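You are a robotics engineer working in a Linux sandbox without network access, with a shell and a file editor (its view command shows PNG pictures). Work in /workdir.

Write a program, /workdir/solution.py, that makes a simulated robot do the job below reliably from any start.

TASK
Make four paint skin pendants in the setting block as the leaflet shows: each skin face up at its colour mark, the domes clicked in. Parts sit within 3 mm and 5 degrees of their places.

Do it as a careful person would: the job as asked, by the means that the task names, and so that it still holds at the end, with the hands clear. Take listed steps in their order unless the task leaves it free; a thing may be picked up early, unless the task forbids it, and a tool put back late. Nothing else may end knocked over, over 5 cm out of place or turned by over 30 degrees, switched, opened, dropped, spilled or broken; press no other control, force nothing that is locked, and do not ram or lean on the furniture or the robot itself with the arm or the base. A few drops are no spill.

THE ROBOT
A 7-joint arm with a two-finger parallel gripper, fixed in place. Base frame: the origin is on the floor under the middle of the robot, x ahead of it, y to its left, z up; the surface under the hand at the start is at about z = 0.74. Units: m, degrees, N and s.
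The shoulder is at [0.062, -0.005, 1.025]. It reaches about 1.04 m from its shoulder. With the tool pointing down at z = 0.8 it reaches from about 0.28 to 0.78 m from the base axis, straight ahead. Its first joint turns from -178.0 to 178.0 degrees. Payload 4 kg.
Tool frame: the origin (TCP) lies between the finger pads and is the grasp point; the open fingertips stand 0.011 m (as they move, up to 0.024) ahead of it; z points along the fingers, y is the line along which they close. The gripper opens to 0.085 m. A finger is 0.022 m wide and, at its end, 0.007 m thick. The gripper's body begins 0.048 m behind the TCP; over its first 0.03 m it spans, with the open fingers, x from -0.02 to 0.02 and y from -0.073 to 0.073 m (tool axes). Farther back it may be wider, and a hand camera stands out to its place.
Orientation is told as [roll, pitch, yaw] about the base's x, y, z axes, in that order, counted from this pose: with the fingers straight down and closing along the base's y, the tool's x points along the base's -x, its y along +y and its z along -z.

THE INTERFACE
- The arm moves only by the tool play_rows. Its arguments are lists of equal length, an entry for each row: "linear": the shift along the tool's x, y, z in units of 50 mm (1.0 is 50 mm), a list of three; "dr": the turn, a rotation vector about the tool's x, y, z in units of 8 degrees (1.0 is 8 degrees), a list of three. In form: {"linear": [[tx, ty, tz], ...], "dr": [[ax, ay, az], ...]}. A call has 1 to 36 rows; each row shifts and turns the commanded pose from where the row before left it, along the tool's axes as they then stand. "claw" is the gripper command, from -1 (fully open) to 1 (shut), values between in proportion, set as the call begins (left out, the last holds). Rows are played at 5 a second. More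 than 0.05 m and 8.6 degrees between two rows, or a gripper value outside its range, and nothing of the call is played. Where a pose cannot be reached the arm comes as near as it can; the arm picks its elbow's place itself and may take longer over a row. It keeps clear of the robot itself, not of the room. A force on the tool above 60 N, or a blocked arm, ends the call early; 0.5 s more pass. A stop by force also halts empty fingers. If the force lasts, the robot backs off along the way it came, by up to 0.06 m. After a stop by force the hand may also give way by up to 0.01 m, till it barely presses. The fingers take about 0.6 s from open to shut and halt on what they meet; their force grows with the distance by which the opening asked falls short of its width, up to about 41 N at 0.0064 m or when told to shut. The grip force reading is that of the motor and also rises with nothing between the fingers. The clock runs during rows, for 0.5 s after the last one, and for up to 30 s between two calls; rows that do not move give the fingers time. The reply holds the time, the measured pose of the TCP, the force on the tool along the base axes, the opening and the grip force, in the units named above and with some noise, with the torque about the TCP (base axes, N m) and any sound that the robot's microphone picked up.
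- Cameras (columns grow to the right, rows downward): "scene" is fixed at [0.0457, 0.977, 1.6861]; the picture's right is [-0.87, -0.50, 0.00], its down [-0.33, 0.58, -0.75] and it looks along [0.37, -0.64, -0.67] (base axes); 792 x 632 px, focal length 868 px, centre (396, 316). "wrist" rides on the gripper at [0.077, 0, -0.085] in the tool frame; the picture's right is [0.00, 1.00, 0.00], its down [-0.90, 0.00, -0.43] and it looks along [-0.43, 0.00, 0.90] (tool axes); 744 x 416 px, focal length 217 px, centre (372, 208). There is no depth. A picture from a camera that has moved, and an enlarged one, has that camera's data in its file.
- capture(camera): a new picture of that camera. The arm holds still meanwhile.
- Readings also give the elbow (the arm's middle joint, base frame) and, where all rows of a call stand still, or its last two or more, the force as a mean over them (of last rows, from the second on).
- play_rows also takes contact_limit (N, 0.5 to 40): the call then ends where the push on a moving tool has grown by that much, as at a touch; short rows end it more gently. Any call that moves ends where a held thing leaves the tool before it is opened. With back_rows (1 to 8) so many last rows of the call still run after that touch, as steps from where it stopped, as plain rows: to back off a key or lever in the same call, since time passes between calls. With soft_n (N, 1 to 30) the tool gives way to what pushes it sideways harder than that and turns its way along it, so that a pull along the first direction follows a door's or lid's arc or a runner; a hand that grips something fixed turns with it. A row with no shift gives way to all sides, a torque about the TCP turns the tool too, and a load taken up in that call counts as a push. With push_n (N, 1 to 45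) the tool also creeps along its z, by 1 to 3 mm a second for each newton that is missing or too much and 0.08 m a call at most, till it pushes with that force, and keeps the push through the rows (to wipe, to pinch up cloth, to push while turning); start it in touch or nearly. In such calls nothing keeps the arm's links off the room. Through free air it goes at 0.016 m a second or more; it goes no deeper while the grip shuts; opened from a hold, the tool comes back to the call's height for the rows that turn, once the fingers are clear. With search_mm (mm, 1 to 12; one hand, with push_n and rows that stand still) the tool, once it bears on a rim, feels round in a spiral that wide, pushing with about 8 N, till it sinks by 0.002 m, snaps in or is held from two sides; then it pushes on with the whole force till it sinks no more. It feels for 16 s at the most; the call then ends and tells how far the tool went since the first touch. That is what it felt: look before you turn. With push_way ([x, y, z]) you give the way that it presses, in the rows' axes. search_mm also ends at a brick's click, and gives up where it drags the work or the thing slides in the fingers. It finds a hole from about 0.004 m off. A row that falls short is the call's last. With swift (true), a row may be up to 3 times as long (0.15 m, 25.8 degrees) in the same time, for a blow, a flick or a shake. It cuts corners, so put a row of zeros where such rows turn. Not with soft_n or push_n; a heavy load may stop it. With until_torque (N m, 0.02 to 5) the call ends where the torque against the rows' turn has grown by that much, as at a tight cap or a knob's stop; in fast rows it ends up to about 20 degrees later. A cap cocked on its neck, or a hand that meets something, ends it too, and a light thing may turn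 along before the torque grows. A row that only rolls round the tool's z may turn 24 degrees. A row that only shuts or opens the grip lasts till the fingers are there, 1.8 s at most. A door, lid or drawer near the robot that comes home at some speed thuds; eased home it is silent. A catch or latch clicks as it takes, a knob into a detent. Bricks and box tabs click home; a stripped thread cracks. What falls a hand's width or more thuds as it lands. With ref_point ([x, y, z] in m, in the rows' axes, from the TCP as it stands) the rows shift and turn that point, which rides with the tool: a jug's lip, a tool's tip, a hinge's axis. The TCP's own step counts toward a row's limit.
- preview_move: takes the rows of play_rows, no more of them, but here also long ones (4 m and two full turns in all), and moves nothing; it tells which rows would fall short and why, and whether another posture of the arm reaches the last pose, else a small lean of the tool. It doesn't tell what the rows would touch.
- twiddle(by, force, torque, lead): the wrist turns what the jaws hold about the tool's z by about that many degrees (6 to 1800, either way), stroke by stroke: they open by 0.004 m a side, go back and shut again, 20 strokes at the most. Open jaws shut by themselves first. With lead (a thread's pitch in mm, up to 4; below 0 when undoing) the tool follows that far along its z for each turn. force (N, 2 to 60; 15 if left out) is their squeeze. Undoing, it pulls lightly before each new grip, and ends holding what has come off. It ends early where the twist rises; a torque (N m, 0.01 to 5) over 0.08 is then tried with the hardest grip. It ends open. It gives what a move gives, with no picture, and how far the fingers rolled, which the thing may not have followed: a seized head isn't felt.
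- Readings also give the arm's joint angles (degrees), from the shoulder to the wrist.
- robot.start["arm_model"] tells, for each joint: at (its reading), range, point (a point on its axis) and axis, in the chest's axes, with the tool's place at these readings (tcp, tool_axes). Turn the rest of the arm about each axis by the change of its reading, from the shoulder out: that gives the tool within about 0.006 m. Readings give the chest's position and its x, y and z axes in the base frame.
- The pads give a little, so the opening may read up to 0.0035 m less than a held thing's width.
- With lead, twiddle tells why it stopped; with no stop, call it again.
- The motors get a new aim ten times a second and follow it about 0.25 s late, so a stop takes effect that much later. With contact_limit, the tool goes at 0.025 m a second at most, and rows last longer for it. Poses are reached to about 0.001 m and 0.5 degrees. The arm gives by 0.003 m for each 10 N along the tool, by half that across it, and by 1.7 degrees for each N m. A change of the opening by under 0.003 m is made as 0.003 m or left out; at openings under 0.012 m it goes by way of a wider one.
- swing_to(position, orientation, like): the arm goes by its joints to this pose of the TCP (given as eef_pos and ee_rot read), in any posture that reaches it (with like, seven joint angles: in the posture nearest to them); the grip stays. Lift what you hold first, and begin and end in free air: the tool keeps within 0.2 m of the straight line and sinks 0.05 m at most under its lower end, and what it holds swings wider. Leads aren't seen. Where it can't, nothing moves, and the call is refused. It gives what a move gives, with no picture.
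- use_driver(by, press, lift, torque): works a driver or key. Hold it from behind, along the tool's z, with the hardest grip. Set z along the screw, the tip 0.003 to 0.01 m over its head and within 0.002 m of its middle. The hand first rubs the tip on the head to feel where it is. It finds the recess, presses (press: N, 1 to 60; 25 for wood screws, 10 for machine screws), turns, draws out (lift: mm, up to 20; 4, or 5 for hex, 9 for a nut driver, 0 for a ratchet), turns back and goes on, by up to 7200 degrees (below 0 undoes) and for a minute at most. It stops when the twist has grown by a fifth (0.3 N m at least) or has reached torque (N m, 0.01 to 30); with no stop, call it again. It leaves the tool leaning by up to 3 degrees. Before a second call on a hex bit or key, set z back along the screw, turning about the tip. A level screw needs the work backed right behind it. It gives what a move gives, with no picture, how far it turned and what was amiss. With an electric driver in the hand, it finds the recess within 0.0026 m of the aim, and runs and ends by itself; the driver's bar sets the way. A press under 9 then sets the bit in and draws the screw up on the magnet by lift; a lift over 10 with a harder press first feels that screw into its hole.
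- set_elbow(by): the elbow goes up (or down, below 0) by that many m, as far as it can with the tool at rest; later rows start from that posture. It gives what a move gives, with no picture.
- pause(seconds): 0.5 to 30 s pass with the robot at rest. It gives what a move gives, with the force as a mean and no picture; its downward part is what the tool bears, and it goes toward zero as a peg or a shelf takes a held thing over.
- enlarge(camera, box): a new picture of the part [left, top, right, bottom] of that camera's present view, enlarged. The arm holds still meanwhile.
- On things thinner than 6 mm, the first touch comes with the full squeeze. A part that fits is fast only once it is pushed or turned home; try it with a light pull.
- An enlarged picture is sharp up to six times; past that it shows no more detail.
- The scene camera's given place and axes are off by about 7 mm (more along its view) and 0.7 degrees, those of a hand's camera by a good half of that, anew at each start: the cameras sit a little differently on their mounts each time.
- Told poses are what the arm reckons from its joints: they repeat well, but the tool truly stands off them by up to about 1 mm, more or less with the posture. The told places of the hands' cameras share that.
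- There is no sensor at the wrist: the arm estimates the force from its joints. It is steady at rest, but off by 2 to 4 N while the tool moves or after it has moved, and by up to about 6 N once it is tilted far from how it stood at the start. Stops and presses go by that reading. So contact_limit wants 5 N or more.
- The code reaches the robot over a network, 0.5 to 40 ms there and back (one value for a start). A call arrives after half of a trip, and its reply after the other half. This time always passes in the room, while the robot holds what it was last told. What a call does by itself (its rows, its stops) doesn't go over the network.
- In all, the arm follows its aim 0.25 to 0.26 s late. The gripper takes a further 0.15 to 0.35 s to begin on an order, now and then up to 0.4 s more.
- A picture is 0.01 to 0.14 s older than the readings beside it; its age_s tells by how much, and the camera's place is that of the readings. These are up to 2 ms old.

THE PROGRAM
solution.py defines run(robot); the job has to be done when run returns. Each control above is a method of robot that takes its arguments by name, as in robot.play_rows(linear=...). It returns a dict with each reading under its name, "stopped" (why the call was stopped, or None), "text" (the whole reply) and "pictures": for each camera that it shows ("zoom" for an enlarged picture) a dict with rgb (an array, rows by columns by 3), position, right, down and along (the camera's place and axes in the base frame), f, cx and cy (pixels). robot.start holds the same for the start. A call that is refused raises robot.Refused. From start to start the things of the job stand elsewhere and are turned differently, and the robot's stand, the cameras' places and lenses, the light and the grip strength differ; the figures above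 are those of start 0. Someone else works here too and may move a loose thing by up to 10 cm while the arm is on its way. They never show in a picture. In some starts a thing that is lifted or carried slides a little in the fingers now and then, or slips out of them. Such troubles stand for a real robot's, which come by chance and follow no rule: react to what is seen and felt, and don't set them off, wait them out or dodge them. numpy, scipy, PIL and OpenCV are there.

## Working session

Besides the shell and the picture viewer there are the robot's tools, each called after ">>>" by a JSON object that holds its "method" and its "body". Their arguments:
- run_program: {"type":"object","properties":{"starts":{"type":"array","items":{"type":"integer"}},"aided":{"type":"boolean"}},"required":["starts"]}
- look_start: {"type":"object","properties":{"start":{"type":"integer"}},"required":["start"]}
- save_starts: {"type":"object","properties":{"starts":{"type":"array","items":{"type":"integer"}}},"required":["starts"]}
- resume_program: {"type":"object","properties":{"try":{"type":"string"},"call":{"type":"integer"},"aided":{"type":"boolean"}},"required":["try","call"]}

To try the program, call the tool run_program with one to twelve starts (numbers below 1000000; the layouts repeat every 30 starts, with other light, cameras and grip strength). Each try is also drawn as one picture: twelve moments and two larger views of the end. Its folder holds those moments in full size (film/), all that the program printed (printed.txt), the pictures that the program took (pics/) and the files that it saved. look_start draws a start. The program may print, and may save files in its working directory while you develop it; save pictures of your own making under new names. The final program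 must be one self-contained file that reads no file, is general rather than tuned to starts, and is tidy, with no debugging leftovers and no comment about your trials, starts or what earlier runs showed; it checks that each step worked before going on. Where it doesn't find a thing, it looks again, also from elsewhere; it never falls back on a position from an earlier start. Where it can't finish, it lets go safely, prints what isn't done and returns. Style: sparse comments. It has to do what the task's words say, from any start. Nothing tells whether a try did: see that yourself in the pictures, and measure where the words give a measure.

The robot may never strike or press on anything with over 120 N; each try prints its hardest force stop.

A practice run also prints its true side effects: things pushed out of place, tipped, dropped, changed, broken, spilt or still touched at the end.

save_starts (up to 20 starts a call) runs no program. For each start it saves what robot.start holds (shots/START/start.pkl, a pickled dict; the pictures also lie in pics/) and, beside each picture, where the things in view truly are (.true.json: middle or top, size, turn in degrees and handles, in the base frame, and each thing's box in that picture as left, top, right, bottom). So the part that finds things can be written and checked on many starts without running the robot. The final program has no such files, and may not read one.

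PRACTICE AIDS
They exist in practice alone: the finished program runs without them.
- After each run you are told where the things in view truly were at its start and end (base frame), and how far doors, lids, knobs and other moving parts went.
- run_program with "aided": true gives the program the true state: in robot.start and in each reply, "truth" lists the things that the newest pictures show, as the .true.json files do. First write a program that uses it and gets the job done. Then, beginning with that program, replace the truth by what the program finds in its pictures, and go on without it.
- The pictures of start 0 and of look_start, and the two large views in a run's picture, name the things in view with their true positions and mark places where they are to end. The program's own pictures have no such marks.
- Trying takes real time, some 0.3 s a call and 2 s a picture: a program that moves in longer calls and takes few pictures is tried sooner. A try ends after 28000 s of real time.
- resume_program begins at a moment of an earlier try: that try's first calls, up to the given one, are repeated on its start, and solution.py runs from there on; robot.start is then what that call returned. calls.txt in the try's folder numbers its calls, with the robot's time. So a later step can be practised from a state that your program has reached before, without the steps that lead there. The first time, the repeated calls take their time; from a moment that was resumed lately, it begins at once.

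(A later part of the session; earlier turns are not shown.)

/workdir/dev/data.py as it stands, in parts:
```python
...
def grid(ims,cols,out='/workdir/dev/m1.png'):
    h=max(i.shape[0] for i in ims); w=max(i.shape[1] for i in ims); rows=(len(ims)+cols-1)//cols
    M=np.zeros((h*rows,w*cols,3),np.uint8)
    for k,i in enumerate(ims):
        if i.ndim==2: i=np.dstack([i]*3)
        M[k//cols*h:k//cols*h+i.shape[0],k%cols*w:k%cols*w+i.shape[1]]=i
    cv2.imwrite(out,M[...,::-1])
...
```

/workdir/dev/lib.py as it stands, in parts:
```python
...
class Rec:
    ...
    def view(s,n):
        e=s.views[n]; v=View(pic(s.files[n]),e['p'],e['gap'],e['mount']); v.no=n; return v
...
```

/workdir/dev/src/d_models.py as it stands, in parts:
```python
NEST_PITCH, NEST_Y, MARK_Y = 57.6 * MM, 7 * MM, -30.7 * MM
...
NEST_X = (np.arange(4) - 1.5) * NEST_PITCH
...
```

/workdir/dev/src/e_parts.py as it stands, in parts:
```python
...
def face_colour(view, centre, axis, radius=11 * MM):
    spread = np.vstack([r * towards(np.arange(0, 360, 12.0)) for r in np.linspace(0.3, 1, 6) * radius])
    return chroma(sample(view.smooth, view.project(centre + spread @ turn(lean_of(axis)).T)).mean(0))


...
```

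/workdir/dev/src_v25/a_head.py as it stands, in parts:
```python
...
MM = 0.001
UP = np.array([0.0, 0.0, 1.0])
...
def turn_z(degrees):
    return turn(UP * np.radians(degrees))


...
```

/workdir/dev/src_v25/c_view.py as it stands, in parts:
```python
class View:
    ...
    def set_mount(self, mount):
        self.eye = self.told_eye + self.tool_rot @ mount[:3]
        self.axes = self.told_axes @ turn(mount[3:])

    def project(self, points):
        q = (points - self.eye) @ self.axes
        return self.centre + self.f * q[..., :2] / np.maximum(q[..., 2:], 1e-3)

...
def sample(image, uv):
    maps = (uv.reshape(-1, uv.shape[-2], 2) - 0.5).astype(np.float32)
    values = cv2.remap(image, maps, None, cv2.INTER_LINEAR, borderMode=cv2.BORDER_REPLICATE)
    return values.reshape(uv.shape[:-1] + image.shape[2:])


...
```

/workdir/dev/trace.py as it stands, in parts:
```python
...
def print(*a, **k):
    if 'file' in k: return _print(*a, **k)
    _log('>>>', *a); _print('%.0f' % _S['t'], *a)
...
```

```bash
cd /workdir; cat dev/src/i_hand.py dev/src/j_job.py
```

```text
GRIP_HEIGHT = {TRAY: 4.2 * MM, SKIN: -2 * MM, DOME: 3.4 * MM}
HIGHEST_GRIP = {TRAY: 6.2 * MM, SKIN: 0.8 * MM, DOME: 5.2 * MM}
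FINGER_ROOM = 11 * MM
LOW_LEAN, TIPPING_LEAN = 65.0, -53.0
HULL = np.array([(x, y, z) for z, low, high, half in ((-20, -15, 15, 50), (-48, -22, 22, 70), (-65, -35, 35, 65),
                                                      (-85, -53, 85, 50), (-100, -53, 95, 30), (-130, -53, 70, 45),
                                                      (-160, -53, 70, 45), (-200, -53, 53, 45), (-280, -53, 53, 45))
                 for x in (low, high) for y in np.linspace(-half, half, 7)]) * MM


def finger_points(opening):
    """Points on the fingers' ends and outer sides, in the tool frame."""
    return np.array([(x * MM, side * (opening / 2 + out * MM), tip_ahead(opening) - back * MM)
                     for x in np.linspace(-11, 11, 5) for side in (-1, 1)
                     for out, back in ((0, 0), (7.5, 0), (11, 10), (16, 22))])


def levelling(part, pointer):
    """The turn that lays the part level with its pointer this way."""
    level = turn(-lean_of(part.axis))
    return turn_z(heading(pointer) - heading(level @ part.pointer)) @ level


class Hand:
    """Picks parts up and sets them down. The held part is kept in the tool frame."""

    def __init__(self, bench):
        self.bench, self.eyes, self.arm = bench, bench.eyes, bench.arm
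        self.held = None
        self.chance = np.random.default_rng(0)

    def plan_grip(self, part, nest, whim):
        """The best tool pose across the part. A slanted grip costs a second one, from a level place."""
        arm, kind = self.arm, part.kind
        upright, width = turn(lean_of(part.axis)), 2 * kind.radius
        fingers = np.vstack([finger_points(width + FINGER_ROOM), finger_points(width)])
        options = []
        for way in np.arange(0, 360, 7.5):
            across, fancy = upright @ towards(way), whim * self.chance.random()
            for slant in (0, -8, 8, -16, 16, -24, 24, -32, 32, -40, 40):
                along = turn(across * np.radians(slant)) @ -part.axis
                rot = np.c_[np.cross(across, along), across, along]
                lean = tilt_of(-along)
                cost = fancy + (lean / 20) ** 2 + abs(arm.spin_of(part.base, rot)) / 300
                cost += 3 * (slant != 0) + abs(slant) / 30
                if part.pointer is not None and not slant:
                    cost += 6 * (not arm.reaches(nest + 0.03 * UP, levelling(part, self.bench.loop_way()) @ rot))
                    cost += 2 * (part.pointer @ across) ** 2 + 0.7 * (part.pointer @ rot[:, 0] < 0)
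                if lean < 38:
                    options.append((cost, rot))
        best = (np.inf, None)
        for cost, rot in sorted(options, key=lambda option: option[0]):
            if cost >= best[0]:
                break
            for shift in (0, -5 * MM, 5 * MM):
                p = part.base + GRIP_HEIGHT[kind] * part.axis + shift * rot[:, 0] - tip_ahead(width) * rot[:, 2]
                if not (arm.reaches(p, rot) and arm.reaches(p - 0.03 * rot[:, 2], rot)):
                    continue
                points = p + fingers @ rot.T
                gap = 0.1 * MM if kind is SKIN else 0.8 * MM
                rise = max((self.bench.heights(points, part) + gap - points[:, 2]).max() / part.axis[2], 0)
                excess = max(GRIP_HEIGHT[kind] + rise - HIGHEST_GRIP[kind], 0)
                total = cost + (rise + 5 * excess + 0.1 * abs(shift) + arm.crowding(p, rot) / 4) / MM
                if total < best[0]:
                    best = (total, (p + (rise - excess) * part.axis, rot))
        if best[1] is None:
            raise Trouble(f"a {kind.name} lies out of reach")
        return best[1]

    def holds(self):
        return self.held is not None and abs(self.arm.gap - 2 * self.held.kind.radius) < 0.65 * SQUEEZE

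    def in_world(self):
        return self.held.moved(self.arm.rot, self.arm.pos)

    def in_tool(self, part):
        return part.moved(self.arm.rot.T, -self.arm.rot.T @ self.arm.pos)

    def grip(self, part, p, rot):
        """Looks at the part once more from close by, and shuts the fingers on it."""
        arm, kind = self.arm, part.kind
        along = rot[:, 2] if tilt_of(-rot[:, 2]) < 45 else -UP
        arm.set_opening(2 * kind.radius + FINGER_ROOM)
        if not arm.travel(p - 0.028 * along, rot):
            raise Trouble(f"the hand cannot get over a {kind.name}")
        self.bench.forget(part)
        seen = locate(part, [self.eyes.look_at(part, 11 * MM)], 5 * MM)
        if not seen.is_there():
            raise Lost(f"a {kind.name} is no longer where it was", [part.base])
        p = p + (seen.base - part.base) * (1, 1, 0)
        lies_flat = self.bench.lies_flat(part)
        arm.move(p - 14 * MM * along)
        if arm.feel(p - arm.aim - lies_flat * 2 * MM * along, 2 * MM):
            arm.move(arm.pos - 0.8 * MM * along)
        elif lies_flat:
            arm.land()
        if (p - arm.pos) @ along < 4 * MM:
            arm.set_opening(2 * kind.radius - SQUEEZE)
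            self.held = self.in_tool(seen)
            self.held.base[1] = 0
        if not self.holds():
            self.let_go(2 * kind.radius + FINGER_ROOM)
            raise Lost(f"the fingers missed a {kind.name}", [part.base])

    def pick(self, part, nest, whim):
        self.grip(part, *self.plan_grip(part, nest, whim))
        arm, rot = self.arm, self.arm.aim_rot
        clear = arm.aim - 8 * MM * rot[:, 2]
        self.carry([(clear, rot)] + self.skim([(clear, rot)] * 2), 0.015)
        self.check_held()

    def check_grip(self, since):
        if not self.holds():
            name, self.held = self.held.kind.name, None
            raise Lost(f"a {name} slipped from the fingers", np.linspace(since, self.arm.pos, 5))

    def skim(self, way):
        """Poses along the way, off the leaflet, and low over what lies under them so that a part cannot fall far."""
        arm, poses = self.arm, []
        way = way[:1] + [(p - arm.crowding(at_height(p, LOW_Z), rot) * arm.fence[0], rot) for p, rot in way[1:]]
        for (a, a_rot), (b, b_rot) in zip(way, way[1:]):
            under = self.bench.heights(np.linspace(a, b, 40)[:, None] + ring_round(np.zeros(3), 27 * MM)).max()
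            lean = max(np.hypot(*rot[:2, 2]) for rot in (a_rot, b_rot))
            z = max(under + 36 * MM, LOW_Z) + 18 * MM * lean
            poses += [(at_height(a, z), a_rot)] * 2 + [(at_height(b, z), b_rot)]
        return poses

    def carry(self, poses, step=0.03):
        since = self.arm.pos
        arrived = self.arm.follow(poses, step)
        self.check_grip(since)
        if not arrived:
            raise Trouble("the hand cannot get there")

    def check_held(self):
        """Measures how the part sits between the fingers: as before, sunk, or swung.
        The greater a change, the more clearly it has to show."""
        arm = self.arm
        for _ in range(3):
            arm.rest()
            self.check_grip(arm.pos)
            part = self.in_world()
            views = [self.eyes.look_at(part, 11 * MM)]
            seen = locate(part, views, 0)
            sunk = locate(part, views, 0, np.arange(-4.5, -1.4, 0.5) * MM)
            if sunk.merit() > 1.1 * seen.merit() and sunk.base[2] < part.base[2] - 1.4 * MM:
                seen = sunk
            swings = turn(np.radians(np.arange(-42, 43, 3))[:, None] * arm.rot[:, 1])
            swung = locate(part, views, 8 * MM, np.arange(-4, 2) * MM, swings @ part.axis)
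            change = np.linalg.norm(swung.base - seen.base) / (20 * MM) + 0.6 * np.linalg.norm(swung.axis - part.axis)
            if swung.merit() > (1.3 + change) * seen.merit():
                seen = swung
            if seen.is_there():
                self.held = self.in_tool(seen.read_face(views))
                return
            self.carry([(arm.aim + 12 * MM * (UP + arm.aim_rot[:, 1]), arm.aim_rot)])
        raise Trouble(f"a {part.kind.name} cannot be made out in the fingers")

    def pose_for(self, place, pointer=None):
        """The tool pose that has the held part level at the place."""
        arm, part, across = self.arm, self.in_world(), self.bench.loop_way()
        if pointer is not None and part.pointer is not None:
            rots = [levelling(part, pointer) @ arm.rot]
        else:
            level = turn(-lean_of(part.axis)) @ arm.rot
            rots = [turn_z(heading(across) - heading(level[:, 1]) + angle) @ level for angle in np.arange(0, 360, 15.0)]

        def cost(rot):
            p = place - rot @ self.held.base
            turning = abs(arm.spin_of(p, rot) - arm.spin_of(arm.pos, arm.rot))
            return (100 * (not arm.reaches(at_height(p, TRAVEL_Z), rot)) + arm.crowding(p, rot) / (4 * MM)
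                    + turning / 90 + 2 * abs(rot[:, 1] @ across))

        rot = min(rots, key=cost)
        return place - rot @ self.held.base, rot

    def let_go(self, opening):
        arm = self.arm
        arm.set_opening(opening)
        self.held = None
        clear = arm.aim - 15 * MM * arm.aim_rot[:, 2]
        arm.follow([(clear, arm.aim_rot), (at_height(clear, TRAVEL_Z), arm.aim_rot)], 0.01)

    def set_aside(self):
        """Lays the held part, if there is one, down on a free, level place."""
        if not self.held:
            return
        arm, kind = self.arm, self.held.kind
        place = self.bench.free_places(kind is SKIN)[0]
        p, rot = self.pose_for(place)
        since = arm.pos
        arm.follow(self.skim([(arm.aim, arm.aim_rot), (p, rot)]) + [(p + 18 * MM * UP, rot)], 0.03)
        self.check_grip(since)
        arm.feel((p[2] - 12 * MM - arm.aim[2]) * UP, 1.5 * MM)
        self.let_go(2 * kind.radius + FINGER_ROOM)
        self.bench.examine(place)

    def laid_over(self, part, centre, in_tool, lean):
        """A pose with the hand leaning far over, camera up if the lean is above 0, that has the point in_tool
        at the centre; None where there is no room for that."""
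        arm, bench = self.arm, self.bench
        spin = arm.spin_of(arm.pos, arm.rot)
        ways = np.arange(-90, 91, 15.0) if lean > 0 else np.outer((-1, 1), np.arange(90, 136, 15.0)).ravel()
        for way in sorted(ways, key=lambda way: abs(way - spin) + 90 * self.chance.random()):
            rot = turn_z(way) @ arm.attitude(centre, 0, lean)
            p = centre - rot @ in_tool
            hull, fingers = (p + points @ rot.T for points in (HULL, finger_points(2 * part.kind.radius + FINGER_ROOM)))
            on_loop = lean > 0 and part.pointer is not None and abs(part.pointer @ rot[:, 1]) > 0.5
            if (arm.reaches(p, rot) and arm.reaches(at_height(p, TRAVEL_Z), rot) and not arm.crowding(p, rot)
                    and bench.on_free_top(hull).all() and (hull[:, 2] > bench.heights(hull, part) + 2 * MM).all()
                    and (fingers[:, 2] > bench.heights(fingers, part)).all() and not on_loop):
                return p, rot
        return None

    def turn_over(self, part):
        """Takes a level part from low at one side, swings it over and lets it tip onto its other face.
        Tells whether it lay so that this could be done."""
        arm, bench, width = self.arm, self.bench, 2 * part.kind.radius
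        middle, lean = part.base + part.shape.wall / 2 * UP, np.radians(LOW_LEAN)
        across_pad = np.clip((middle[2] - bench.floor(middle) - 3.6 * MM) / np.sin(lean), 0, 11 * MM)
        in_tool = np.array([across_pad - 11 * MM, 0, tip_ahead(width) - 5 * MM])
        taking = self.laid_over(part, middle, in_tool, LOW_LEAN)
        if taking is None or tilt_of(part.axis) > 3 or bench.lies_flat(part):
            return False
        self.grip(part, *taking)
        self.carry([(at_height(arm.aim, TRAVEL_Z), arm.aim_rot)], 0.015)
        for place in bench.free_places():
            tipping = self.laid_over(part, place + 24 * MM * UP, in_tool, TIPPING_LEAN)
            if tipping:
                break
        else:
            raise Trouble(f"there is no room to turn a {part.kind.name} over")
        p, rot = tipping
        self.carry([(at_height(p, TRAVEL_Z), rot), (p + 15 * MM * UP, rot)])
        arm.feel(-30 * MM * UP, 1.5 * MM)
        arm.move(arm.pos + MM * UP)
        self.let_go(width + FINGER_ROOM)
        bench.look_for([place])
        return True


STEPS = ("tray", "skin", "dome", "click", "last look")
SEAT = {TRAY: 0.0, SKIN: 3.2 * MM, DOME: 6.0 * MM}
DOME_TOP = 12.8 * MM
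LANE = 62 * MM
TRIES = 10


class Job:
    def __init__(self, robot):
        self.arm = Arm(robot)
        self.eyes = Eyes(self.arm)
        self.bench = Bench(self.eyes)
        self.hand = Hand(self.bench)
        self.stage = [0] * 4
        self.failures = np.zeros((4, len(STEPS)), int)

    def fall_back(self, i, stage):
        self.stage[i] = self.bench.filled[i] = stage

    def fetch(self, kind, i):
        """Gets a part for nest i squarely into the hand. One that is held amiss, or was not
        seen clearly, is first laid on a level place."""
        bench, hand = self.bench, self.hand
        for attempt in range(5):
            part = bench.find(kind, i)
            if part.upturned() and hand.turn_over(part):
                continue
            hand.pick(part, bench.nest(i), self.failures[i, self.stage[i]])
            p, rot = hand.pose_for(bench.nest(i), bench.loop_way())
            face_up = not part.upturned() and (part.share > 0.8 or attempt > 0)
            known = hand.held.pointer is not None if kind is TRAY else bench.mark_of(hand.held.colour) in (i, None)
            if face_up and known and tilt_of(-rot[:, 2]) < 8 and abs(self.arm.spin_of(p, rot)) < MAX_SPIN + 8:
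                return
            hand.set_aside()
        raise Trouble(f"no square grip on a {kind.name}")

    def bring(self, i):
        """Carries the part round the other nests to where the camera has nest i in full view. Gives its seat."""
        arm, bench, hand, kind = self.arm, self.bench, self.hand, self.hand.held.kind
        nest, across = bench.nest(i), bench.loop_way()
        p, rot = hand.pose_for(nest, across)
        way = [(arm.aim, arm.aim_rot)]
        if apart(arm.aim, nest) > LANE:
            aside = (arm.aim - nest) @ across
            lane = np.copysign(LANE, aside)
            if abs(aside) < LANE:
                way.append((arm.aim + (lane - aside) * across, arm.aim_rot))
            way.append((nest + lane * across, rot))
        hand.carry(hand.skim(way + [(p - 0.04 * rot[:, 0], rot)]))
        if not bench.see_block(i, hand.in_world()):
            hand.set_aside()
            bench.find_block()
            raise Trouble("the block was not where it had been")
        tray = Part(TRAY, bench.nest(i), UP)
        if kind is not TRAY:
            tray = locate(tray, [self.eyes.look_at(tray, 10 * MM)], 3 * MM)
            if not tray.is_there():
                hand.set_aside()
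                self.settle(i)
                raise Trouble("the tray was not to be made out")
        hand.check_held()
        return tray.base + SEAT[kind] * UP

    def insert(self, i):
        """Lowers the held part onto its seat; it lifts and tries again if it comes down high or off centre."""
        arm, bench, hand, kind = self.arm, self.bench, self.hand, self.hand.held.kind
        brink = RING_HEIGHT if kind is TRAY else TOPS[1] - SEAT[kind]
        seat, shift = self.bring(i), np.zeros(3)
        for attempt in range(5):
            p, rot = hand.pose_for(seat + shift + (brink + 4 * MM) * UP, bench.loop_way())
            hover = 10 * MM if apart(arm.aim, p) > 5 * MM else 0
            hand.carry([(p + hover * UP, rot)], 0.02)
            arm.feel(-(hover + 13 * MM) * UP)
            arm.rest()
            hand.check_grip(arm.pos)
            miss = hand.in_world().base - seat
            centred = np.hypot(*miss[:2]) < (0.7 + 0.2 * attempt) * MM
            if miss[2] < brink + 6 * MM and centred if kind is SKIN else miss[2] < 0.6 * brink:
                hand.let_go(2 * kind.radius + 7 * MM)
                return
            if kind is TRAY and miss[2] > brink + 4 * MM:
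                bench.spots.append(seat)
                raise Trouble("something lies in the nest")
            if kind is DOME and miss[2] > brink + 6 * MM:
                return hand.set_aside()
            shift = 0.7 * MM * towards(137.0 * attempt) if centred else shift - 0.5 * at_height(miss, 0)
            if attempt == 1 and kind is not SKIN:
                seat, shift = self.bring(i), np.zeros(3)
        raise Trouble(f"the {kind.name} does not go in")

    def review(self, i):
        """Looks at nest i from three sides. Gives its tray and the pictures."""
        bench, eyes = self.bench, self.eyes
        eyes.stand(bench.nest(i), *STANDPOINTS[0])
        if not bench.see_block(i):
            bench.find_block()
        views = [eyes.view_from(standpoint, bench.nest(i)) for standpoint in STANDPOINTS]
        seated = Part(TRAY, bench.nest(i), UP)
        tray = locate(seated, views, 9 * MM)
        if bench.filled[i] < 3:
            tipped = locate(seated, views, 9 * MM, np.arange(3) * 1.5 * MM, axes_round((0, 5, 10)))
            tray = tipped if tipped.merit() > tray.merit() else tray
            if not tray.is_there():
                self.fall_back(i, 0)
                raise Lost("the tray is not in its nest", [bench.nest(i)])
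        if not tray.is_there():
            raise Trouble("the pendant is not to be made out")
        return tray.read_face(views), views

    def askew(self, kind, tray, views):
        """The skin or dome if it has caught on the tray's rim."""
        seat = tray.base + SEAT[kind] * UP
        guess = resting_guess(kind, [seat[2], tray.base[2] + TOPS[1]], [seat[2]], (6, 12, 18))
        part = best_matches(views, tray.base + TOPS[1] * UP, 16 * MM, [guess], 0.3 * MM)[0].polished(views)
        off = apart(part.base, seat) > 3 * MM or (tilt_of(part.axis) > 5 and part.base[2] > seat[2] + MM)
        return part.read_face(views) if off and part.is_there() else None

    def upside_down(self, tray, views):
        """The dome if it stands on its cap in the tray."""
        seat = tray.base + SEAT[DOME] * UP
        front = locate(Part(DOME, seat, UP), views, 2 * MM)
        back = locate(Part(DOME_BACK, seat + (CAP_LIFT - 0.5 * MM) * UP, UP), views, 2 * MM)
        return back if back.merit() > 0.97 * front.merit() and back.share > 0.7 else None

    def drag(self, skin, tray):
        """Draws a skin off the rim into its tray with the shut fingertips."""
        arm = self.arm
        p = skin.base + tip_ahead(0) * UP
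        arm.set_opening(0)
        arm.travel(p + 12 * MM * UP, arm.attitude(p))
        arm.feel(-16 * MM * UP)
        arm.move(at_height(tray.base, arm.aim[2]), step=MM, push_n=5)
        arm.rest()
        arm.move(at_height(arm.aim, TRAVEL_Z), step=0.01)

    def straighten(self, tray):
        """Turns a tray where it lies till its loop points the right way."""
        hand = self.hand
        hand.grip(tray, *hand.plan_grip(tray, tray.base, 0))
        self.arm.move(*hand.pose_for(hand.in_world().base, self.bench.loop_way()))
        hand.let_go(2 * TRAY.radius + 7 * MM)

    def settle(self, i):
        """Checks the tray and the skin in nest i, and puts right what sits askew."""
        bench = self.bench
        for _ in range(4):
            tray, views = self.review(i)
            nest, count = bench.nest(i), bench.filled[i]
            skin = count == 2 and self.askew(SKIN, tray, views)
            if skin and bench.mark_of(skin.colour) == i:
                self.drag(skin, tray)
                continue
            colours = sorted((face_colour(view, tray.base + TRAY.wall * UP, UP, 8 * MM) for view in views), key=abs)
            if bench.mark_of(colours[1]) == i:
                bench.filled[i] = max(count, 2)
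            elif count == 2:
                self.fall_back(i, 1)
                raise Lost("the skin is not in its tray", [nest])
            if tray.pointer is None or apart(tray.base, nest) > 2.8 * MM or tilt_of(tray.axis) > 2.6:
                if count < 3:
                    self.fall_back(i, 0)
                    bench.parts.append(tray)
                raise Trouble("the tray sits askew")
            if abs(wrap(heading(tray.pointer) - heading(bench.loop_way()))) < (2.5 if count == 1 else 3.5):
                return
            self.straighten(tray)
        raise Trouble("a part stays askew")

    def set_part(self, i):
        kind = KINDS[self.stage[i]]
        if self.bench.filled[i] == self.stage[i]:
            self.fetch(kind, i)
            try:
                self.insert(i)
            except Lost as lost:
                if apart(lost.way[-1], self.bench.nest(i)) > 20 * MM:
                    raise
            self.bench.filled[i] += 1
        if kind is not DOME:
            self.settle(i)

    def click(self, i):
        """Feels whether the dome lies in its tray, and presses it with the shut fingers till it snaps in."""
        arm, bench = self.arm, self.bench
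        nest = bench.nest(i)
        touch = nest + (SEAT[DOME] + DOME_TOP + tip_ahead(0)) * UP
        arm.set_opening(0)
        arm.travel(touch + 10 * MM * UP, arm.aim_rot if apart(arm.aim, nest) < 10 * MM else arm.attitude(nest))
        arm.rest()
        touched, clicked = arm.feel(-20 * MM * UP), False
        seated = touched and arm.pos[2] < touch[2] + (2.4 + self.failures[i, 3]) * MM
        while seated and not clicked and arm.force[2] < 35 and arm.aim[2] > touch[2] - 18 * MM:
            arm.move(arm.aim - 2 * MM * UP)
            clicked = "heard" in arm.text
        arm.follow([(touch + 8 * MM * UP, arm.aim_rot)], 0.005)
        arm.move(at_height(arm.aim, TRAVEL_Z))
        if clicked:
            return
        tray, views = self.review(i)
        dome = (seated and self.upside_down(tray, views)) or self.askew(DOME, tray, views)
        if dome:
            self.fall_back(i, 2)
            bench.parts.append(dome)
            raise Trouble("the dome sits askew")
        if not touched and apart(bench.nest(i), nest) < 3 * MM:
            self.fall_back(i, 2)
            raise Lost("the dome is not in its tray", [nest])
        raise Trouble("the dome did not click")

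    def take_step(self, i):
        stage = self.stage[i]
        try:
            (self.set_part, self.set_part, self.set_part, self.click, self.settle)[stage](i)
            self.stage[i] += 1
        except (Trouble, self.arm.robot.Refused) as trouble:
            print(f"Pendant {i + 1}, {STEPS[stage]}: {trouble}.")
            self.failures[i, stage] += 4 if isinstance(trouble, Missing) else 1
            self.recover(trouble)

    def recover(self, trouble):
        """Empties the hand, frees a cramped arm, and looks for what has gone astray."""
        arm, cramped = self.arm, "at its end" in self.arm.text
        try:
            self.hand.set_aside()
        except Lost as lost:
            trouble = lost
        if cramped:
            arm.move(at_height(arm.aim, TRAVEL_Z + 0.07))
            arm.square_up()
        if isinstance(trouble, Lost):
            self.bench.look_for(trouble.way)

    def work(self):
        self.arm.square_up()
        self.bench.find_block()
        self.bench.calibrate()
        self.bench.survey()
        self.bench.search_boards()
        while True:
            due = [i for i, stage in enumerate(self.stage) if stage < len(STEPS) and self.failures[i, stage] < TRIES]
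            if not due:
                return
            self.take_step(min(due, key=lambda i: (0, 1, 3, 2, 4)[self.stage[i]]))

    def withdraw(self):
        self.eyes.stand(self.bench.block.centre if self.bench.block else self.arm.pos, 0.28)

    def report(self):
        for i, stage in enumerate(self.stage):
            if stage < len(STEPS):
                print(f"Not done: pendant {i + 1} lacks", ", ".join(STEPS[stage:]))


def run(robot):
    job = Job(robot)
    for phase in (job.work, job.hand.set_aside, job.withdraw):
        try:
            phase()
        except Exception as error:
            print(f"Stopped: {error}")
    job.report()
```

View /workdir/runs/035_start193/film.png

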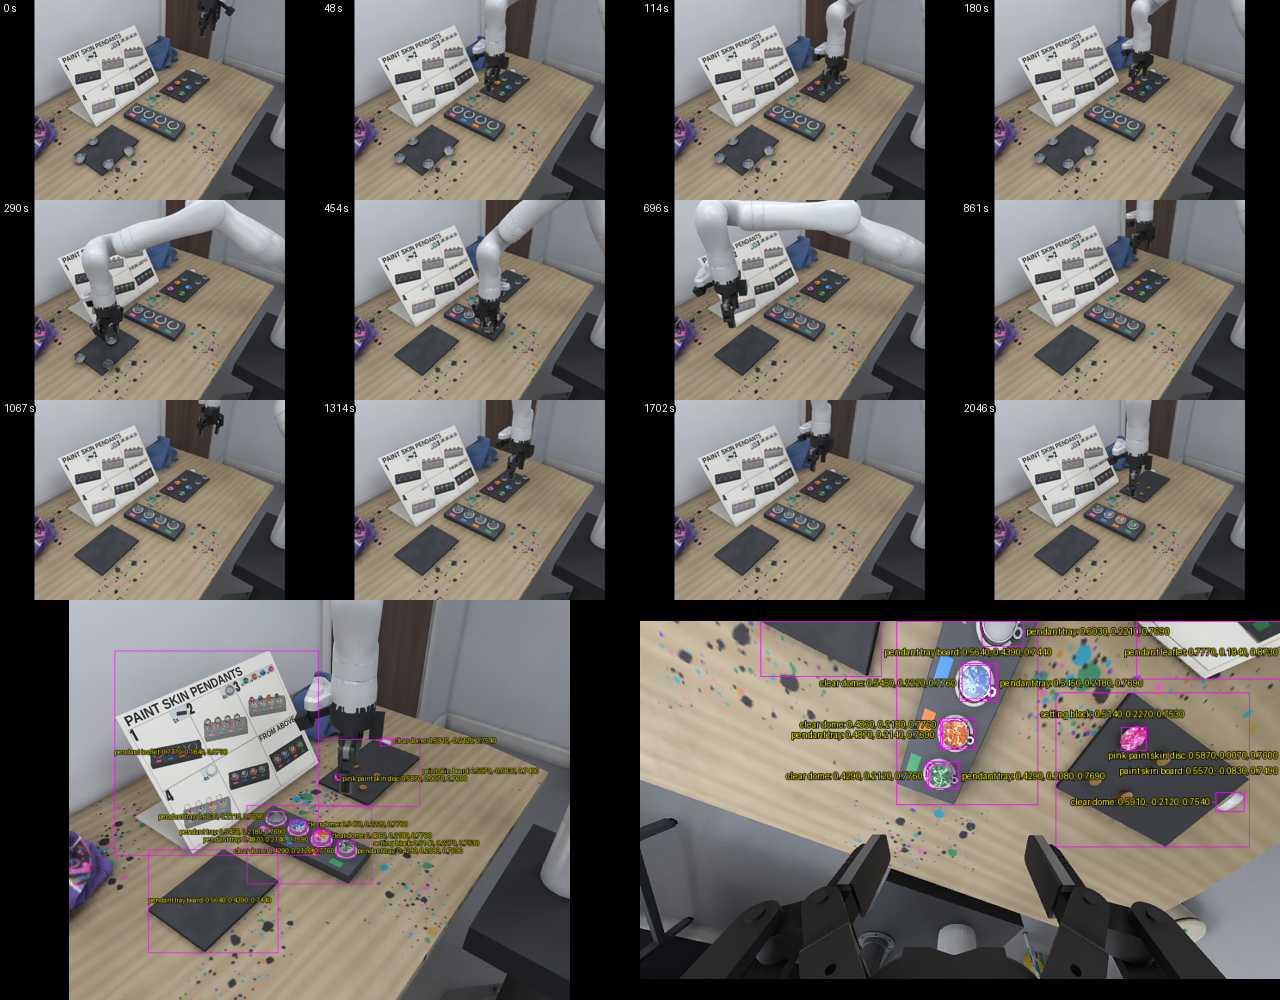

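```bash
cd /workdir/dev; cat trace.py; cat build.sh; cat lib.py; ./build.sh trace.py
```

```text
# ---- development tracing
import time as _time, functools as _ft, pickle as _pk, traceback as _tb
np.set_printoptions(precision=1, suppress=True, linewidth=200)
_S = dict(t=0.0, n=0, truth=None, rec=[], views={})
_F = open('trace.txt', 'w')
def _d(p):
    if p is None: return 'None'
    return '%s %s tilt %.1f sc %.2f sh %.2f %s' % (p.kind.name + "-back" * p.upturned(), p.base * 1e3, tilt_of(p.axis), p.score, p.share,
        ('ptr %.1f' % heading(p.pointer)) if p.pointer is not None else ('hue %.0f %.2f' % (np.angle(p.colour, deg=True), abs(p.colour)) if p.kind is SKIN else ''))
def _pd(p): return p and dict(kind=p.kind.name, up=p.upturned(), base=p.base, axis=p.axis, pointer=p.pointer, score=p.score, share=p.share, colour=p.colour)
def _log(*a): print('%6.1f #%d' % (_S['t'], _S['n']), *a, file=_F, flush=True)
_print = print
def print(*a, **k):
    if 'file' in k: return _print(*a, **k)
    _log('>>>', *a); _print('%.0f' % _S['t'], *a)
def _wrap(cls, name, after):
    f = getattr(cls, name)
    @_ft.wraps(f)
    def g(self, *a, **k):
        r = f(self, *a, **k); m = after(self, r, *a, **k)
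        if m is not None: _log(name, m)
        return r
    setattr(cls, name, g)
_LIMIT = 2200
class _Stop(BaseException): pass
class _Robot:
    def __init__(s, r): s.r = r; s.start = r.start; s.Refused = r.Refused
    def __getattr__(s, n):
        f = getattr(s.r, n)
        def g(**k):
            o = f(**k); _S['n'] += 1; _S['t'] = o.get('clock', _S['t'])
            if _S['n'] > _LIMIT: raise _Stop()
            if 'joint angles' in o: _S.setdefault('J',[]).append([_S['n']]+list(o['joint angles']))
            if o.get('truth'): _S['truth'] = o['truth']
            t = o['text']
            if o.get('stopped') or 'heard' in t or 'out of reach' in t:
                st = (o.get('stopped') or '')
                _log('   !', st[:18] if 'changed by as much' in st else st[:200], [l[:110] for l in t.split('\n') if 'heard' in l or 'out of reach' in l] or '', np.array(o['eef_pos']) * 1e3, o['contact_force'], o['finger_gap'])
            return o
        return g
def _view(s, r, picture, tool_pos, gap, mount):
    s.no = _S['n']; _S['views'][s.no] = dict(p=tool_pos, gap=gap, mount=mount, truth=_S['truth'], t=_S['t'])
_wrap(View, '__init__', _view)
_locate = locate
def locate(part, views, span, rises=(0,), axes=None):
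    r = _locate(part, views, span, rises, axes)
    who = _tb.extract_stack(limit=2)[0].name
    _S['rec'].append(dict(who=who, part=_pd(part), views=[v.no for v in views], span=span, rises=rises, axes=axes, result=_pd(r)))
    _log('  ' + who, _d(r), 'd', (r.base - part.base) * 1e3, 'dt %.1f' % np.degrees(np.arccos(min(1, r.axis @ part.axis))))
    return r
def _ident(s, r, spot, *a):
    _S['rec'].append(dict(who='identify', spot=spot, n=_S['n'], result=_pd(r)))
    return '%s -> %s' % (spot[:2] * 1e3, _d(r))
_wrap(Eyes, 'identify', _ident)
_wrap(Bench, 'find_block', lambda s, r: s.block_pose() * (1e3, 1e3, 1e3, 1))
_wrap(Bench, 'calibrate', lambda s, r: '%s %s %s hues %s' % (s.eyes.mount[:3] * 1e3, np.degrees(s.eyes.mount[3:]), s.block_pose() * (1e3, 1e3, 1e3, 1), np.angle(s.hues, deg=True)))
def _survey(s, r):
    im = s.map.rgb.copy(); im[s.free < .5] = im[s.free < .5] * .6 + (100, 0, 0); im[np.abs(s.map.points @ s.arm.fence[0] - s.arm.fence[1]) < .002] = (0, 255, 255); _S["fence"] = s.arm.fence
    for b in s.boards: im[np.abs(b.outside(s.map.points)) < .0012] = (0, 255, 0)
    for p in s.spots: im[np.abs(np.linalg.norm((s.map.points - p)[..., :2], axis=2) - .024) < .001] = (255, 255, 0)
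    cv2.imwrite('map.png', np.clip(im[..., ::-1], 0, 255).astype(np.uint8))
    return '%d spots, boards %s' % (len(s.spots), [(b.size * 1e3).round().tolist() for b in s.boards])
_wrap(Bench, "search_boards", _survey)
_wrap(Bench, 'look_for', lambda s, r, way: '%d parts %d spots' % (len(s.parts), len(s.spots)))
_wrap(Bench, 'free_places', lambda s, r, *a: r[0] * 1e3)
_wrap(Hand, 'laid_over', lambda s, r, part, c, it, lean: r and '%s spin %.0f in_tool %s' % (r[0] * 1e3, s.arm.spin_of(*r), it * 1e3))
_wrap(Hand, 'plan_grip', lambda s, r, part, *a: '%s lean %.0f slant %.0f spin %.0f h %.1f' % (part.kind.name, tilt_of(-r[1][:, 2]), np.degrees(np.arccos(min(1, -r[1][:, 2] @ part.axis))), s.arm.spin_of(*r), 1e3 * (r[0] + tip_ahead(2 * part.kind.radius) * r[1][:, 2] - part.base) @ part.axis))
_wrap(Hand, 'check_held', lambda s, r: 'base %s axis %s gap %.1f %s' % (s.held.base * 1e3, np.degrees(s.held.axis[:2]), s.arm.gap * 1e3, '' if s.held.pointer is None else 'ptr %.1f' % heading(s.held.pointer)))
_let_go = Hand.let_go
def _lg(s, *a):
    if s.held: _log('let_go at', s.in_world().base * 1e3, 'spin %.0f lean %.1f' % (s.arm.spin_of(s.arm.pos, s.arm.rot), tilt_of(-s.arm.rot[:, 2])))
    return _let_go(s, *a)
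Hand.let_go = _lg
_wrap(Bench, 'see_block', lambda s, r, i, *a: '%s nest %d %s yaw %.1f' % (r, i, s.nest(i) * 1e3, s.block.yaw))
_wrap(Job, 'review', lambda s, r, i: 'loop %s' % (None if r[0].pointer is None else '%.1f' % wrap(heading(r[0].pointer) - heading(s.bench.loop_way()))))
_bm = best_matches
def _askew(s, r, kind, tray, views):
    _S['rec'].append(dict(who='askew', kind=kind.name, tray=_pd(tray), views=[v.no for v in views], result=_pd(r)))
    return _d(r)
_wrap(Job, 'askew', _askew)
_wrap(Arm, 'square_up', lambda s, r: '%s from %s' % (s.joints, s.robot.start['joint angles']))
_wrap(Hand, 'turn_over', lambda s, r, p: '%s %s' % (r, _d(p)))
_wrap(Job, 'drag', lambda s, r, *a: '')
_wrap(Job, 'straighten', lambda s, r, *a: '')
_plan = Arm.plan; _S['path'] = []
def _pl(s, poses, step):
    lin, dr = _plan(s, poses, step); p, rot = s.aim, s.aim_rot
    for l, d in zip(lin, dr):
        p = p + rot @ l * 0.05; rot = rot @ turn(np.radians(d) * 8); _S['path'].append(np.r_[_S['n'], p, rot.ravel()])
    return lin, dr
Arm.plan = _pl
_wrap(Job, 'bring', lambda s, r, *a: 'seat %s' % (r * 1e3))
_rest = Arm.rest
def _r(s):
    if not s.rested:
        a, ar = s.aim, s.aim_rot; _rest(s)
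        _S['err'].append(np.r_[_S['n'], (s.pos - a) * 1e3, Rotation.from_matrix(s.rot @ ar.T).as_rotvec(degrees=True)])
Arm.rest = _r; _S['err'] = []
_wrap(Job, 'take_step', lambda s, r, i: '=========== %d %s' % (i, s.stage))
_work = Job.work
def _w(s):
    try: _work(s)
    except Exception: _log(_tb.format_exc()); raise
Job.work = _w
_run = run
def run(robot):
    t = _time.time()
    try: _run(_Robot(robot))
    except _Stop: print('CALL LIMIT')
    finally:
        _pk.dump(dict(rec=_S['rec'], views=_S['views'], err=_S['err'], path=_S['path'], fence=_S.get('fence'), J=_S.get('J')), open('rec.pkl', 'wb'))
        print('end, %d calls, real %.0f s' % (_S['n'], _time.time() - t))
_fm0 = fit_mount
def fit_mount(f, b, block):
    r = _fm0(f, b, block); _log('fit_mount share %.2f' % r[2])
    _S['rec'].append(dict(who='mount', f=[v.no for v in f], b=[v.no for v in b], block=block, result=r))
    return r
#!/bin/sh
cd /workdir/dev; cat src/*.py $@ > /workdir/solution.py; python -m pyflakes /workdir/solution.py 2>/dev/null; (cd /tmp; python -c "import runpy;runpy.run_path('/workdir/solution.py')['run']") && wc -l /workdir/solution.py
import sys; sys.path.insert(0,'/workdir/dev')
from data import *
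import pickle,time
for _f in sorted(glob.glob('/workdir/dev/src/*.py')): exec(compile(open(_f).read(),_f,'exec'))
np.set_printoptions(linewidth=200,suppress=True,precision=2)
def mkview(e,mount=np.zeros(6)): return View(pic(e),np.array(e['p']),e['gap'],mount)
def tr(T): return T['things'] if isinstance(T,dict) else T
RUNS=sorted(glob.glob('/workdir/runs/01[01]_*'))
def draw(v,uv,w=None,col=(255,0,0),im=None):
    im=v.rgb.astype(np.uint8) if im is None else im
    for i,p in enumerate(uv):
        if w is None or w[i]>0: cv2.circle(im,tuple(np.round((p-.5)*8).astype(int).tolist()),8,col,-1,cv2.LINE_AA,3)
    return im
KN={k.name:k for k in KINDS}; KB={'tray':TRAY_BACK,'skin':SKIN_BACK,'dome':DOME_BACK}
def P_(d):
    if d is None: return None
    p=Part((KB if d.get('up') else KN)[d['kind']],d['base'].copy(),d['axis'].copy(),d['score']); p.pointer=d['pointer']; p.share=d['share']; p.colour=d['colour']; return p
class Rec:
    def __init__(s,run):
        s.run=run if run.startswith('/') else '/workdir/runs/'+run
        d=pickle.load(open(s.run+'/rec.pkl','rb')); s.rec=d['rec']; s.views=d['views']; s.files=picfiles(s.run)
    def view(s,n):
        e=s.views[n]; v=View(pic(s.files[n]),e['p'],e['gap'],e['mount']); v.no=n; return v
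    def truth(s,n,name,near):
        T=s.views[n]['truth']
        if not T: return None
        c=[t for t in tr(T) if name in t['name'] and 'board' not in t['name']]
        return min(c,key=lambda t:np.linalg.norm(np.array(t['centre'])-near),default=None)
def show(v,parts=(),scale=.66,crop=None):
    im=v.rgb.astype(np.uint8)
    for p,col in zip(parts,((255,0,0),(0,255,0),(0,255,255))):
        o=p.shape.outline(p.base,p.axis,v); draw(v,o[0],o[3],col,im)
    if crop: im=im[:,372-crop:372+crop]
    return cv2.resize(im,None,fx=scale,fy=scale,interpolation=cv2.INTER_AREA)
1718 /workdir/solution.py
```

>>> {"method": "run_program", "body": {"starts": [193], "aided": true}}

```text
start 193: the program ran to its end; ended at 2016 s after 1610 calls; force stops 0; side effects: none; picture: runs/036_start193/film.png
truly, at the start (base frame, m): setting block middle [0.514, 0.227, 0.753], turned -176.0 degrees; pendant tray middle [0.482, 0.411, 0.751], turned 55.0 degrees; pink paint skin disc middle [0.587, 0.007, 0.76], turned -90.0 degrees; pendant tray middle [0.597, 0.532, 0.754], turned -172.0 degrees; blue paint skin disc middle [0.522, -0.055, 0.76], turned -90.0 degrees; pendant tray middle [0.622, 0.455, 0.754], turned -151.0 degrees; orange paint skin disc middle [0.587, -0.055, 0.76], turned -90.0 degrees; pendant tray middle [0.501, 0.489, 0.754], turned -162.0 degrees; green paint skin disc middle [0.522, 0.007, 0.76], turned -90.0 degrees; clear dome middle [0.515, -0.134, 0.755], turned 43.0 degrees; clear dome middle [0.508, -0.2, 0.755], turned -64.0 degrees; clear dome middle [0.587, -0.118, 0.755], turned -90.0 degrees; clear dome middle [0.591, -0.212, 0.754], turned 68.0 degrees; paint skin board middle [0.557, -0.083, 0.749], turned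 -90.0 degrees; pair of blue shorts middle [0.833, -0.233, 0.773], its own corners (two of the hem, then the upper outer ends) [[0.879, -0.244, 0.741], [0.87, -0.114, 0.741], [0.766, -0.115, 0.746], [0.74, -0.263, 0.742]], the middle of its top edge [0.813, -0.158, 0.741], 18% lying open
truly, at the end (base frame, m): setting block middle [0.514, 0.227, 0.753], turned -176.0 degrees; pendant tray middle [0.602, 0.221, 0.769], turned -176.0 degrees; pink paint skin disc middle [0.587, 0.007, 0.76], turned -90.0 degrees; pendant tray middle [0.429, 0.209, 0.769], turned -176.0 degrees; pendant tray middle [0.545, 0.217, 0.769], turned -176.0 degrees; pendant tray middle [0.487, 0.213, 0.769], turned -176.0 degrees; clear dome middle [0.487, 0.218, 0.776], turned 152.0 degrees; clear dome middle [0.429, 0.213, 0.776], turned 53.0 degrees; clear dome middle [0.544, 0.221, 0.776], turned 19.0 degrees; clear dome middle [0.591, -0.212, 0.754], turned 68.0 degrees; pendant tray board middle [0.564, 0.439, 0.744], turned -88.0 degrees; pendant leaflet middle [0.777, 0.184, 0.873], turned -90.0 degrees; paint skin board middle [0.557, -0.083, 0.749], turned -90.0 degrees
262 Pendant 2, tray: a tray is no longer where it was.
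678 Pendant 1, skin: no skin is to be found.
1173 Pendant 1, skin: no skin is to be found.
1677 Pendant 1, skin: no skin is to be found.
2016 Not done: pendant 1 lacks skin, dome, click, last look
2016 end, 1610 calls, real 758 s
```

```bash
cd /workdir/dev; grep -E "calibrate|identify|search_boards|>>>" ../runs/036_start193/trace.txt | cut -c1-190 | head -70
```

```text
  48.5 #39 calibrate [-1.4  1.7  6. ] [-0.3 -0.1 -0.1] [ 513.9  226.9  763.5 -175.6] hues [-104.  -148.1   22.9  144.9]
 115.3 #105 search_boards 12 spots, boards [[144.0, 192.0], [148.0, 256.0]]
 122.9 #114 identify [522.9   8.4] -> skin [521.7   7.7 757.9] tilt 0.2 sc 0.48 sh 0.97 hue 140 0.40
 131.0 #123 identify [521.4 -53.6] -> skin [522.  -54.3 757.9] tilt 0.2 sc 0.50 sh 0.97 hue -146 0.51
 139.3 #132 identify [ 514.9 -133.1] -> dome [ 515.1 -133.3  748.4] tilt 0.2 sc 0.74 sh 0.96 
 147.0 #141 identify [ 507.9 -198.6] -> dome [ 508.1 -199.2  748.3] tilt 0.7 sc 0.68 sh 0.92 
 157.5 #150 identify [ 590.6 -207.4] -> dome [ 590.7 -208.   748.5] tilt 38.7 sc 0.59 sh 0.89 
 165.5 #159 identify [ 586.4 -117.1] -> dome [ 587.  -117.3  748.6] tilt 0.4 sc 0.74 sh 0.96 
 175.1 #168 identify [587.4 -53.6] -> skin [587.1 -54.1 758. ] tilt 0.1 sc 0.50 sh 0.99 hue 25 0.61
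 185.3 #177 identify [587.4   9.4] -> skin [587.    7.7 758. ] tilt 0.3 sc 0.52 sh 0.98 hue -37 0.43
 196.8 #186 identify [484.  408.4] -> tray [486.5 408.6 747.1] tilt 19.2 sc 0.68 sh 0.86 ptr 141.6
 255.1 #227 identify [618.7 459.4] -> tray [619.3 459.3 748.9] tilt 0.3 sc 0.77 sh 0.95 ptr -61.1
 261.7 #231 >>> Pendant 2, tray: a tray is no longer where it was.
 279.2 #250 identify [551.7 396.3] -> tray [552.2 396.3 748.9] tilt 0.5 sc 0.78 sh 0.94 ptr -15.7
 330.3 #291 identify [498.9 493.4] -> tray [499.  493.9 749. ] tilt 0.3 sc 0.77 sh 0.96 ptr -72.4
 383.5 #332 identify [595.7 536.9] -> tray [596.  536.6 748.9] tilt 0.2 sc 0.79 sh 0.99 ptr -81.5
 416.1 #356 identify [518.9 461.9] -> tray [518.6 462.1 749. ] tilt 0.4 sc 0.78 sh 0.95 ptr -46.0
 535.6 #461 identify [839.3 430.2] -> None
 678.2 #581 search_boards 9 spots, boards [[144.0, 192.0], [148.0, 256.0]]
 678.2 #581 >>> Pendant 1, skin: no skin is to be found.
 687.8 #590 identify [521.7   7.7] -> skin [521.9   7.6 758. ] tilt 0.3 sc 0.49 sh 0.97 hue 140 0.40
 697.5 #599 identify [522.  -54.3] -> skin [522.  -54.3 757.9] tilt 0.2 sc 0.49 sh 0.97 hue -147 0.51
 706.4 #608 identify [ 515.1 -133.3] -> dome [ 515.2 -133.3  748.8] tilt 0.4 sc 0.74 sh 0.96 
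 715.0 #617 identify [ 508.1 -199.2] -> dome [ 508.3 -199.2  748.3] tilt 0.7 sc 0.69 sh 0.94 
 725.6 #626 identify [ 590.7 -208. ] -> dome [ 590.8 -207.9  748.8] tilt 38.8 sc 0.58 sh 0.90 
 733.8 #635 identify [ 587.  -117.3] -> dome [ 587.  -117.3  748.5] tilt 0.5 sc 0.74 sh 0.93 
 743.2 #644 identify [587.1 -54.1] -> skin [587.  -54.2 758.1] tilt 0.1 sc 0.50 sh 0.98 hue 25 0.61
 753.3 #653 identify [587.    7.7] -> skin [587.    7.7 758.1] tilt 0.1 sc 0.50 sh 0.99 hue -37 0.43
 753.3 #654 identify [839.3 430.2] -> None
1018.0 #839 identify [856.6 412.4] -> None
1173.3 #944 search_boards 10 spots, boards [[144.0, 192.0], [148.0, 256.0]]
1173.3 #944 >>> Pendant 1, skin: no skin is to be found.
1182.4 #953 identify [521.9   7.6] -> skin [521.8   7.6 758.2] tilt 0.3 sc 0.49 sh 0.98 hue 139 0.39
1192.0 #962 identify [522.  -54.3] -> skin [522.  -54.3 757.8] tilt 0.4 sc 0.49 sh 0.97 hue -146 0.51
1200.1 #971 identify [ 515.2 -133.3] -> dome [ 515.2 -133.4  748.7] tilt 0.2 sc 0.75 sh 0.98 
1209.0 #980 identify [ 508.3 -199.2] -> dome [ 508.1 -199.2  748.4] tilt 0.7 sc 0.68 sh 0.94 
1218.9 #989 identify [ 590.8 -207.9] -> dome [ 590.9 -207.6  748.6] tilt 39.8 sc 0.59 sh 0.90 
1228.3 #998 identify [ 587.  -117.3] -> dome [ 587.  -117.3  748.9] tilt 0.5 sc 0.74 sh 0.97 
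1236.8 #1007 identify [587.  -54.2] -> skin [587.  -54.4 757.8] tilt 0.2 sc 0.49 sh 0.99 hue 25 0.61
1247.5 #1016 identify [587.    7.7] -> skin [586.9   7.6 758. ] tilt 0.2 sc 0.50 sh 0.98 hue -37 0.43
1247.5 #1017 identify [856.6 412.4] -> None
1247.5 #1018 identify [839.3 430.2] -> None
1524.3 #1206 identify [851.2 421.6] -> None
1677.4 #1308 search_boards 10 spots, boards [[144.0, 192.0], [148.0, 256.0]]
1677.4 #1308 >>> Pendant 1, skin: no skin is to be found.
1687.0 #1317 identify [521.8   7.6] -> skin [522.    7.8 757.8] tilt 0.2 sc 0.47 sh 1.00 hue 139 0.40
1696.8 #1326 identify [522.  -54.3] -> skin [522.  -54.2 757.9] tilt 0.4 sc 0.49 sh 0.98 hue -146 0.51
1742.7 #1368 identify [586.9   7.6] -> skin [586.9   7.7 757.9] tilt 0.2 sc 0.49 sh 0.98 hue -37 0.43
1751.5 #1377 identify [ 515.2 -133.4] -> dome [ 515.1 -133.4  748.4] tilt 0.5 sc 0.74 sh 0.97 
1760.6 #1386 identify [ 508.1 -199.2] -> dome [ 508.3 -199.4  748.5] tilt 0.7 sc 0.67 sh 0.94 
1770.6 #1395 identify [ 590.9 -207.6] -> dome [ 590.8 -208.1  748.7] tilt 38.6 sc 0.57 sh 0.90 
1780.7 #1404 identify [ 587.  -117.3] -> dome [ 587.1 -117.2  748.8] tilt 0.5 sc 0.73 sh 0.96 
1790.3 #1413 identify [587.  -54.4] -> skin [587.  -54.1 758.1] tilt 0.2 sc 0.50 sh 0.99 hue 25 0.61
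2016.2 #1610 >>> Not done: pendant 1 lacks skin, dome, click, last look
2016.2 #1610 >>> end, 1610 calls, real 758 s
```

View /workdir/runs/036_start193/map.png

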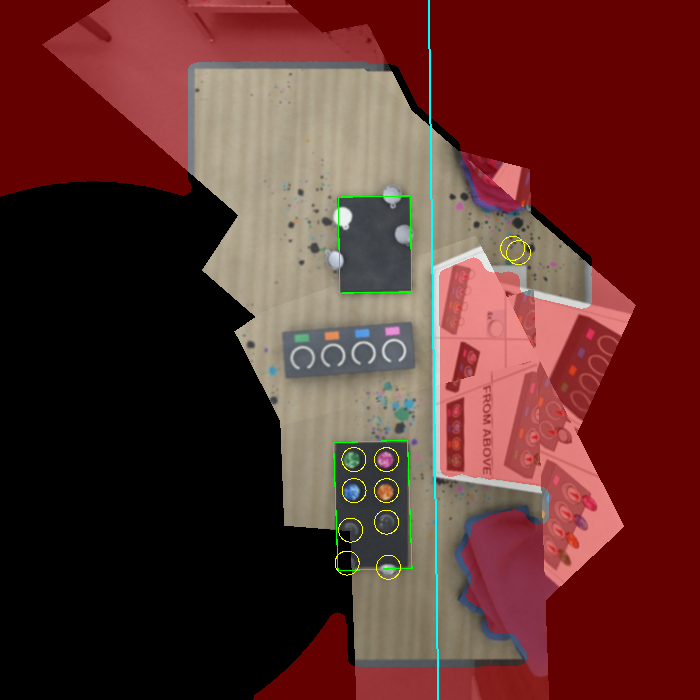

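```bash
cd /workdir/dev; cat > c1.py <<'E'
from lib import *
R=Rec('036_start193')
m=[r for r in R.rec if r['who']=='mount'][-1]
mount,pose,share=m['result']
ims=[]
for n in m['b']:
    v=R.view(n); v.set_mount(mount)
    marks=[pose[:3]+turn_z(pose[3])@(x,MARK_Y,0) for x in NEST_X]
    c=[face_colour(v,k,UP,5*MM) for k in marks]
    print(n,np.angle(c,deg=True),np.abs(c),[sample(v.smooth,v.project(k[None]))[0].round() for k in marks])
    ims.append(v.rgb.astype(np.uint8))
grid(ims,2)
E
python c1.py
```

```text
33 [-104.03 -148.1    22.89  144.9 ] [0.1  0.5  0.52 0.35] [array([ 94.,  87., 101.], dtype=float32), array([ 91., 158., 231.], dtype=float32), array([226., 138.,  82.], dtype=float32), array([ 95., 169., 126.], dtype=float32)]
36 [ -41.38 -148.57   24.09  141.79] [0.45 0.56 0.55 0.44] [array([223., 101., 182.], dtype=float32), array([ 68., 138., 216.], dtype=float32), array([229., 137.,  74.], dtype=float32), array([ 70., 152., 100.], dtype=float32)]
39 [ -43.15 -148.33   23.29  143.07] [0.4  0.5  0.52 0.39] [array([236., 122., 203.], dtype=float32), array([ 93., 161., 236.], dtype=float32), array([237., 147.,  88.], dtype=float32), array([ 88., 172., 121.], dtype=float32)]
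```

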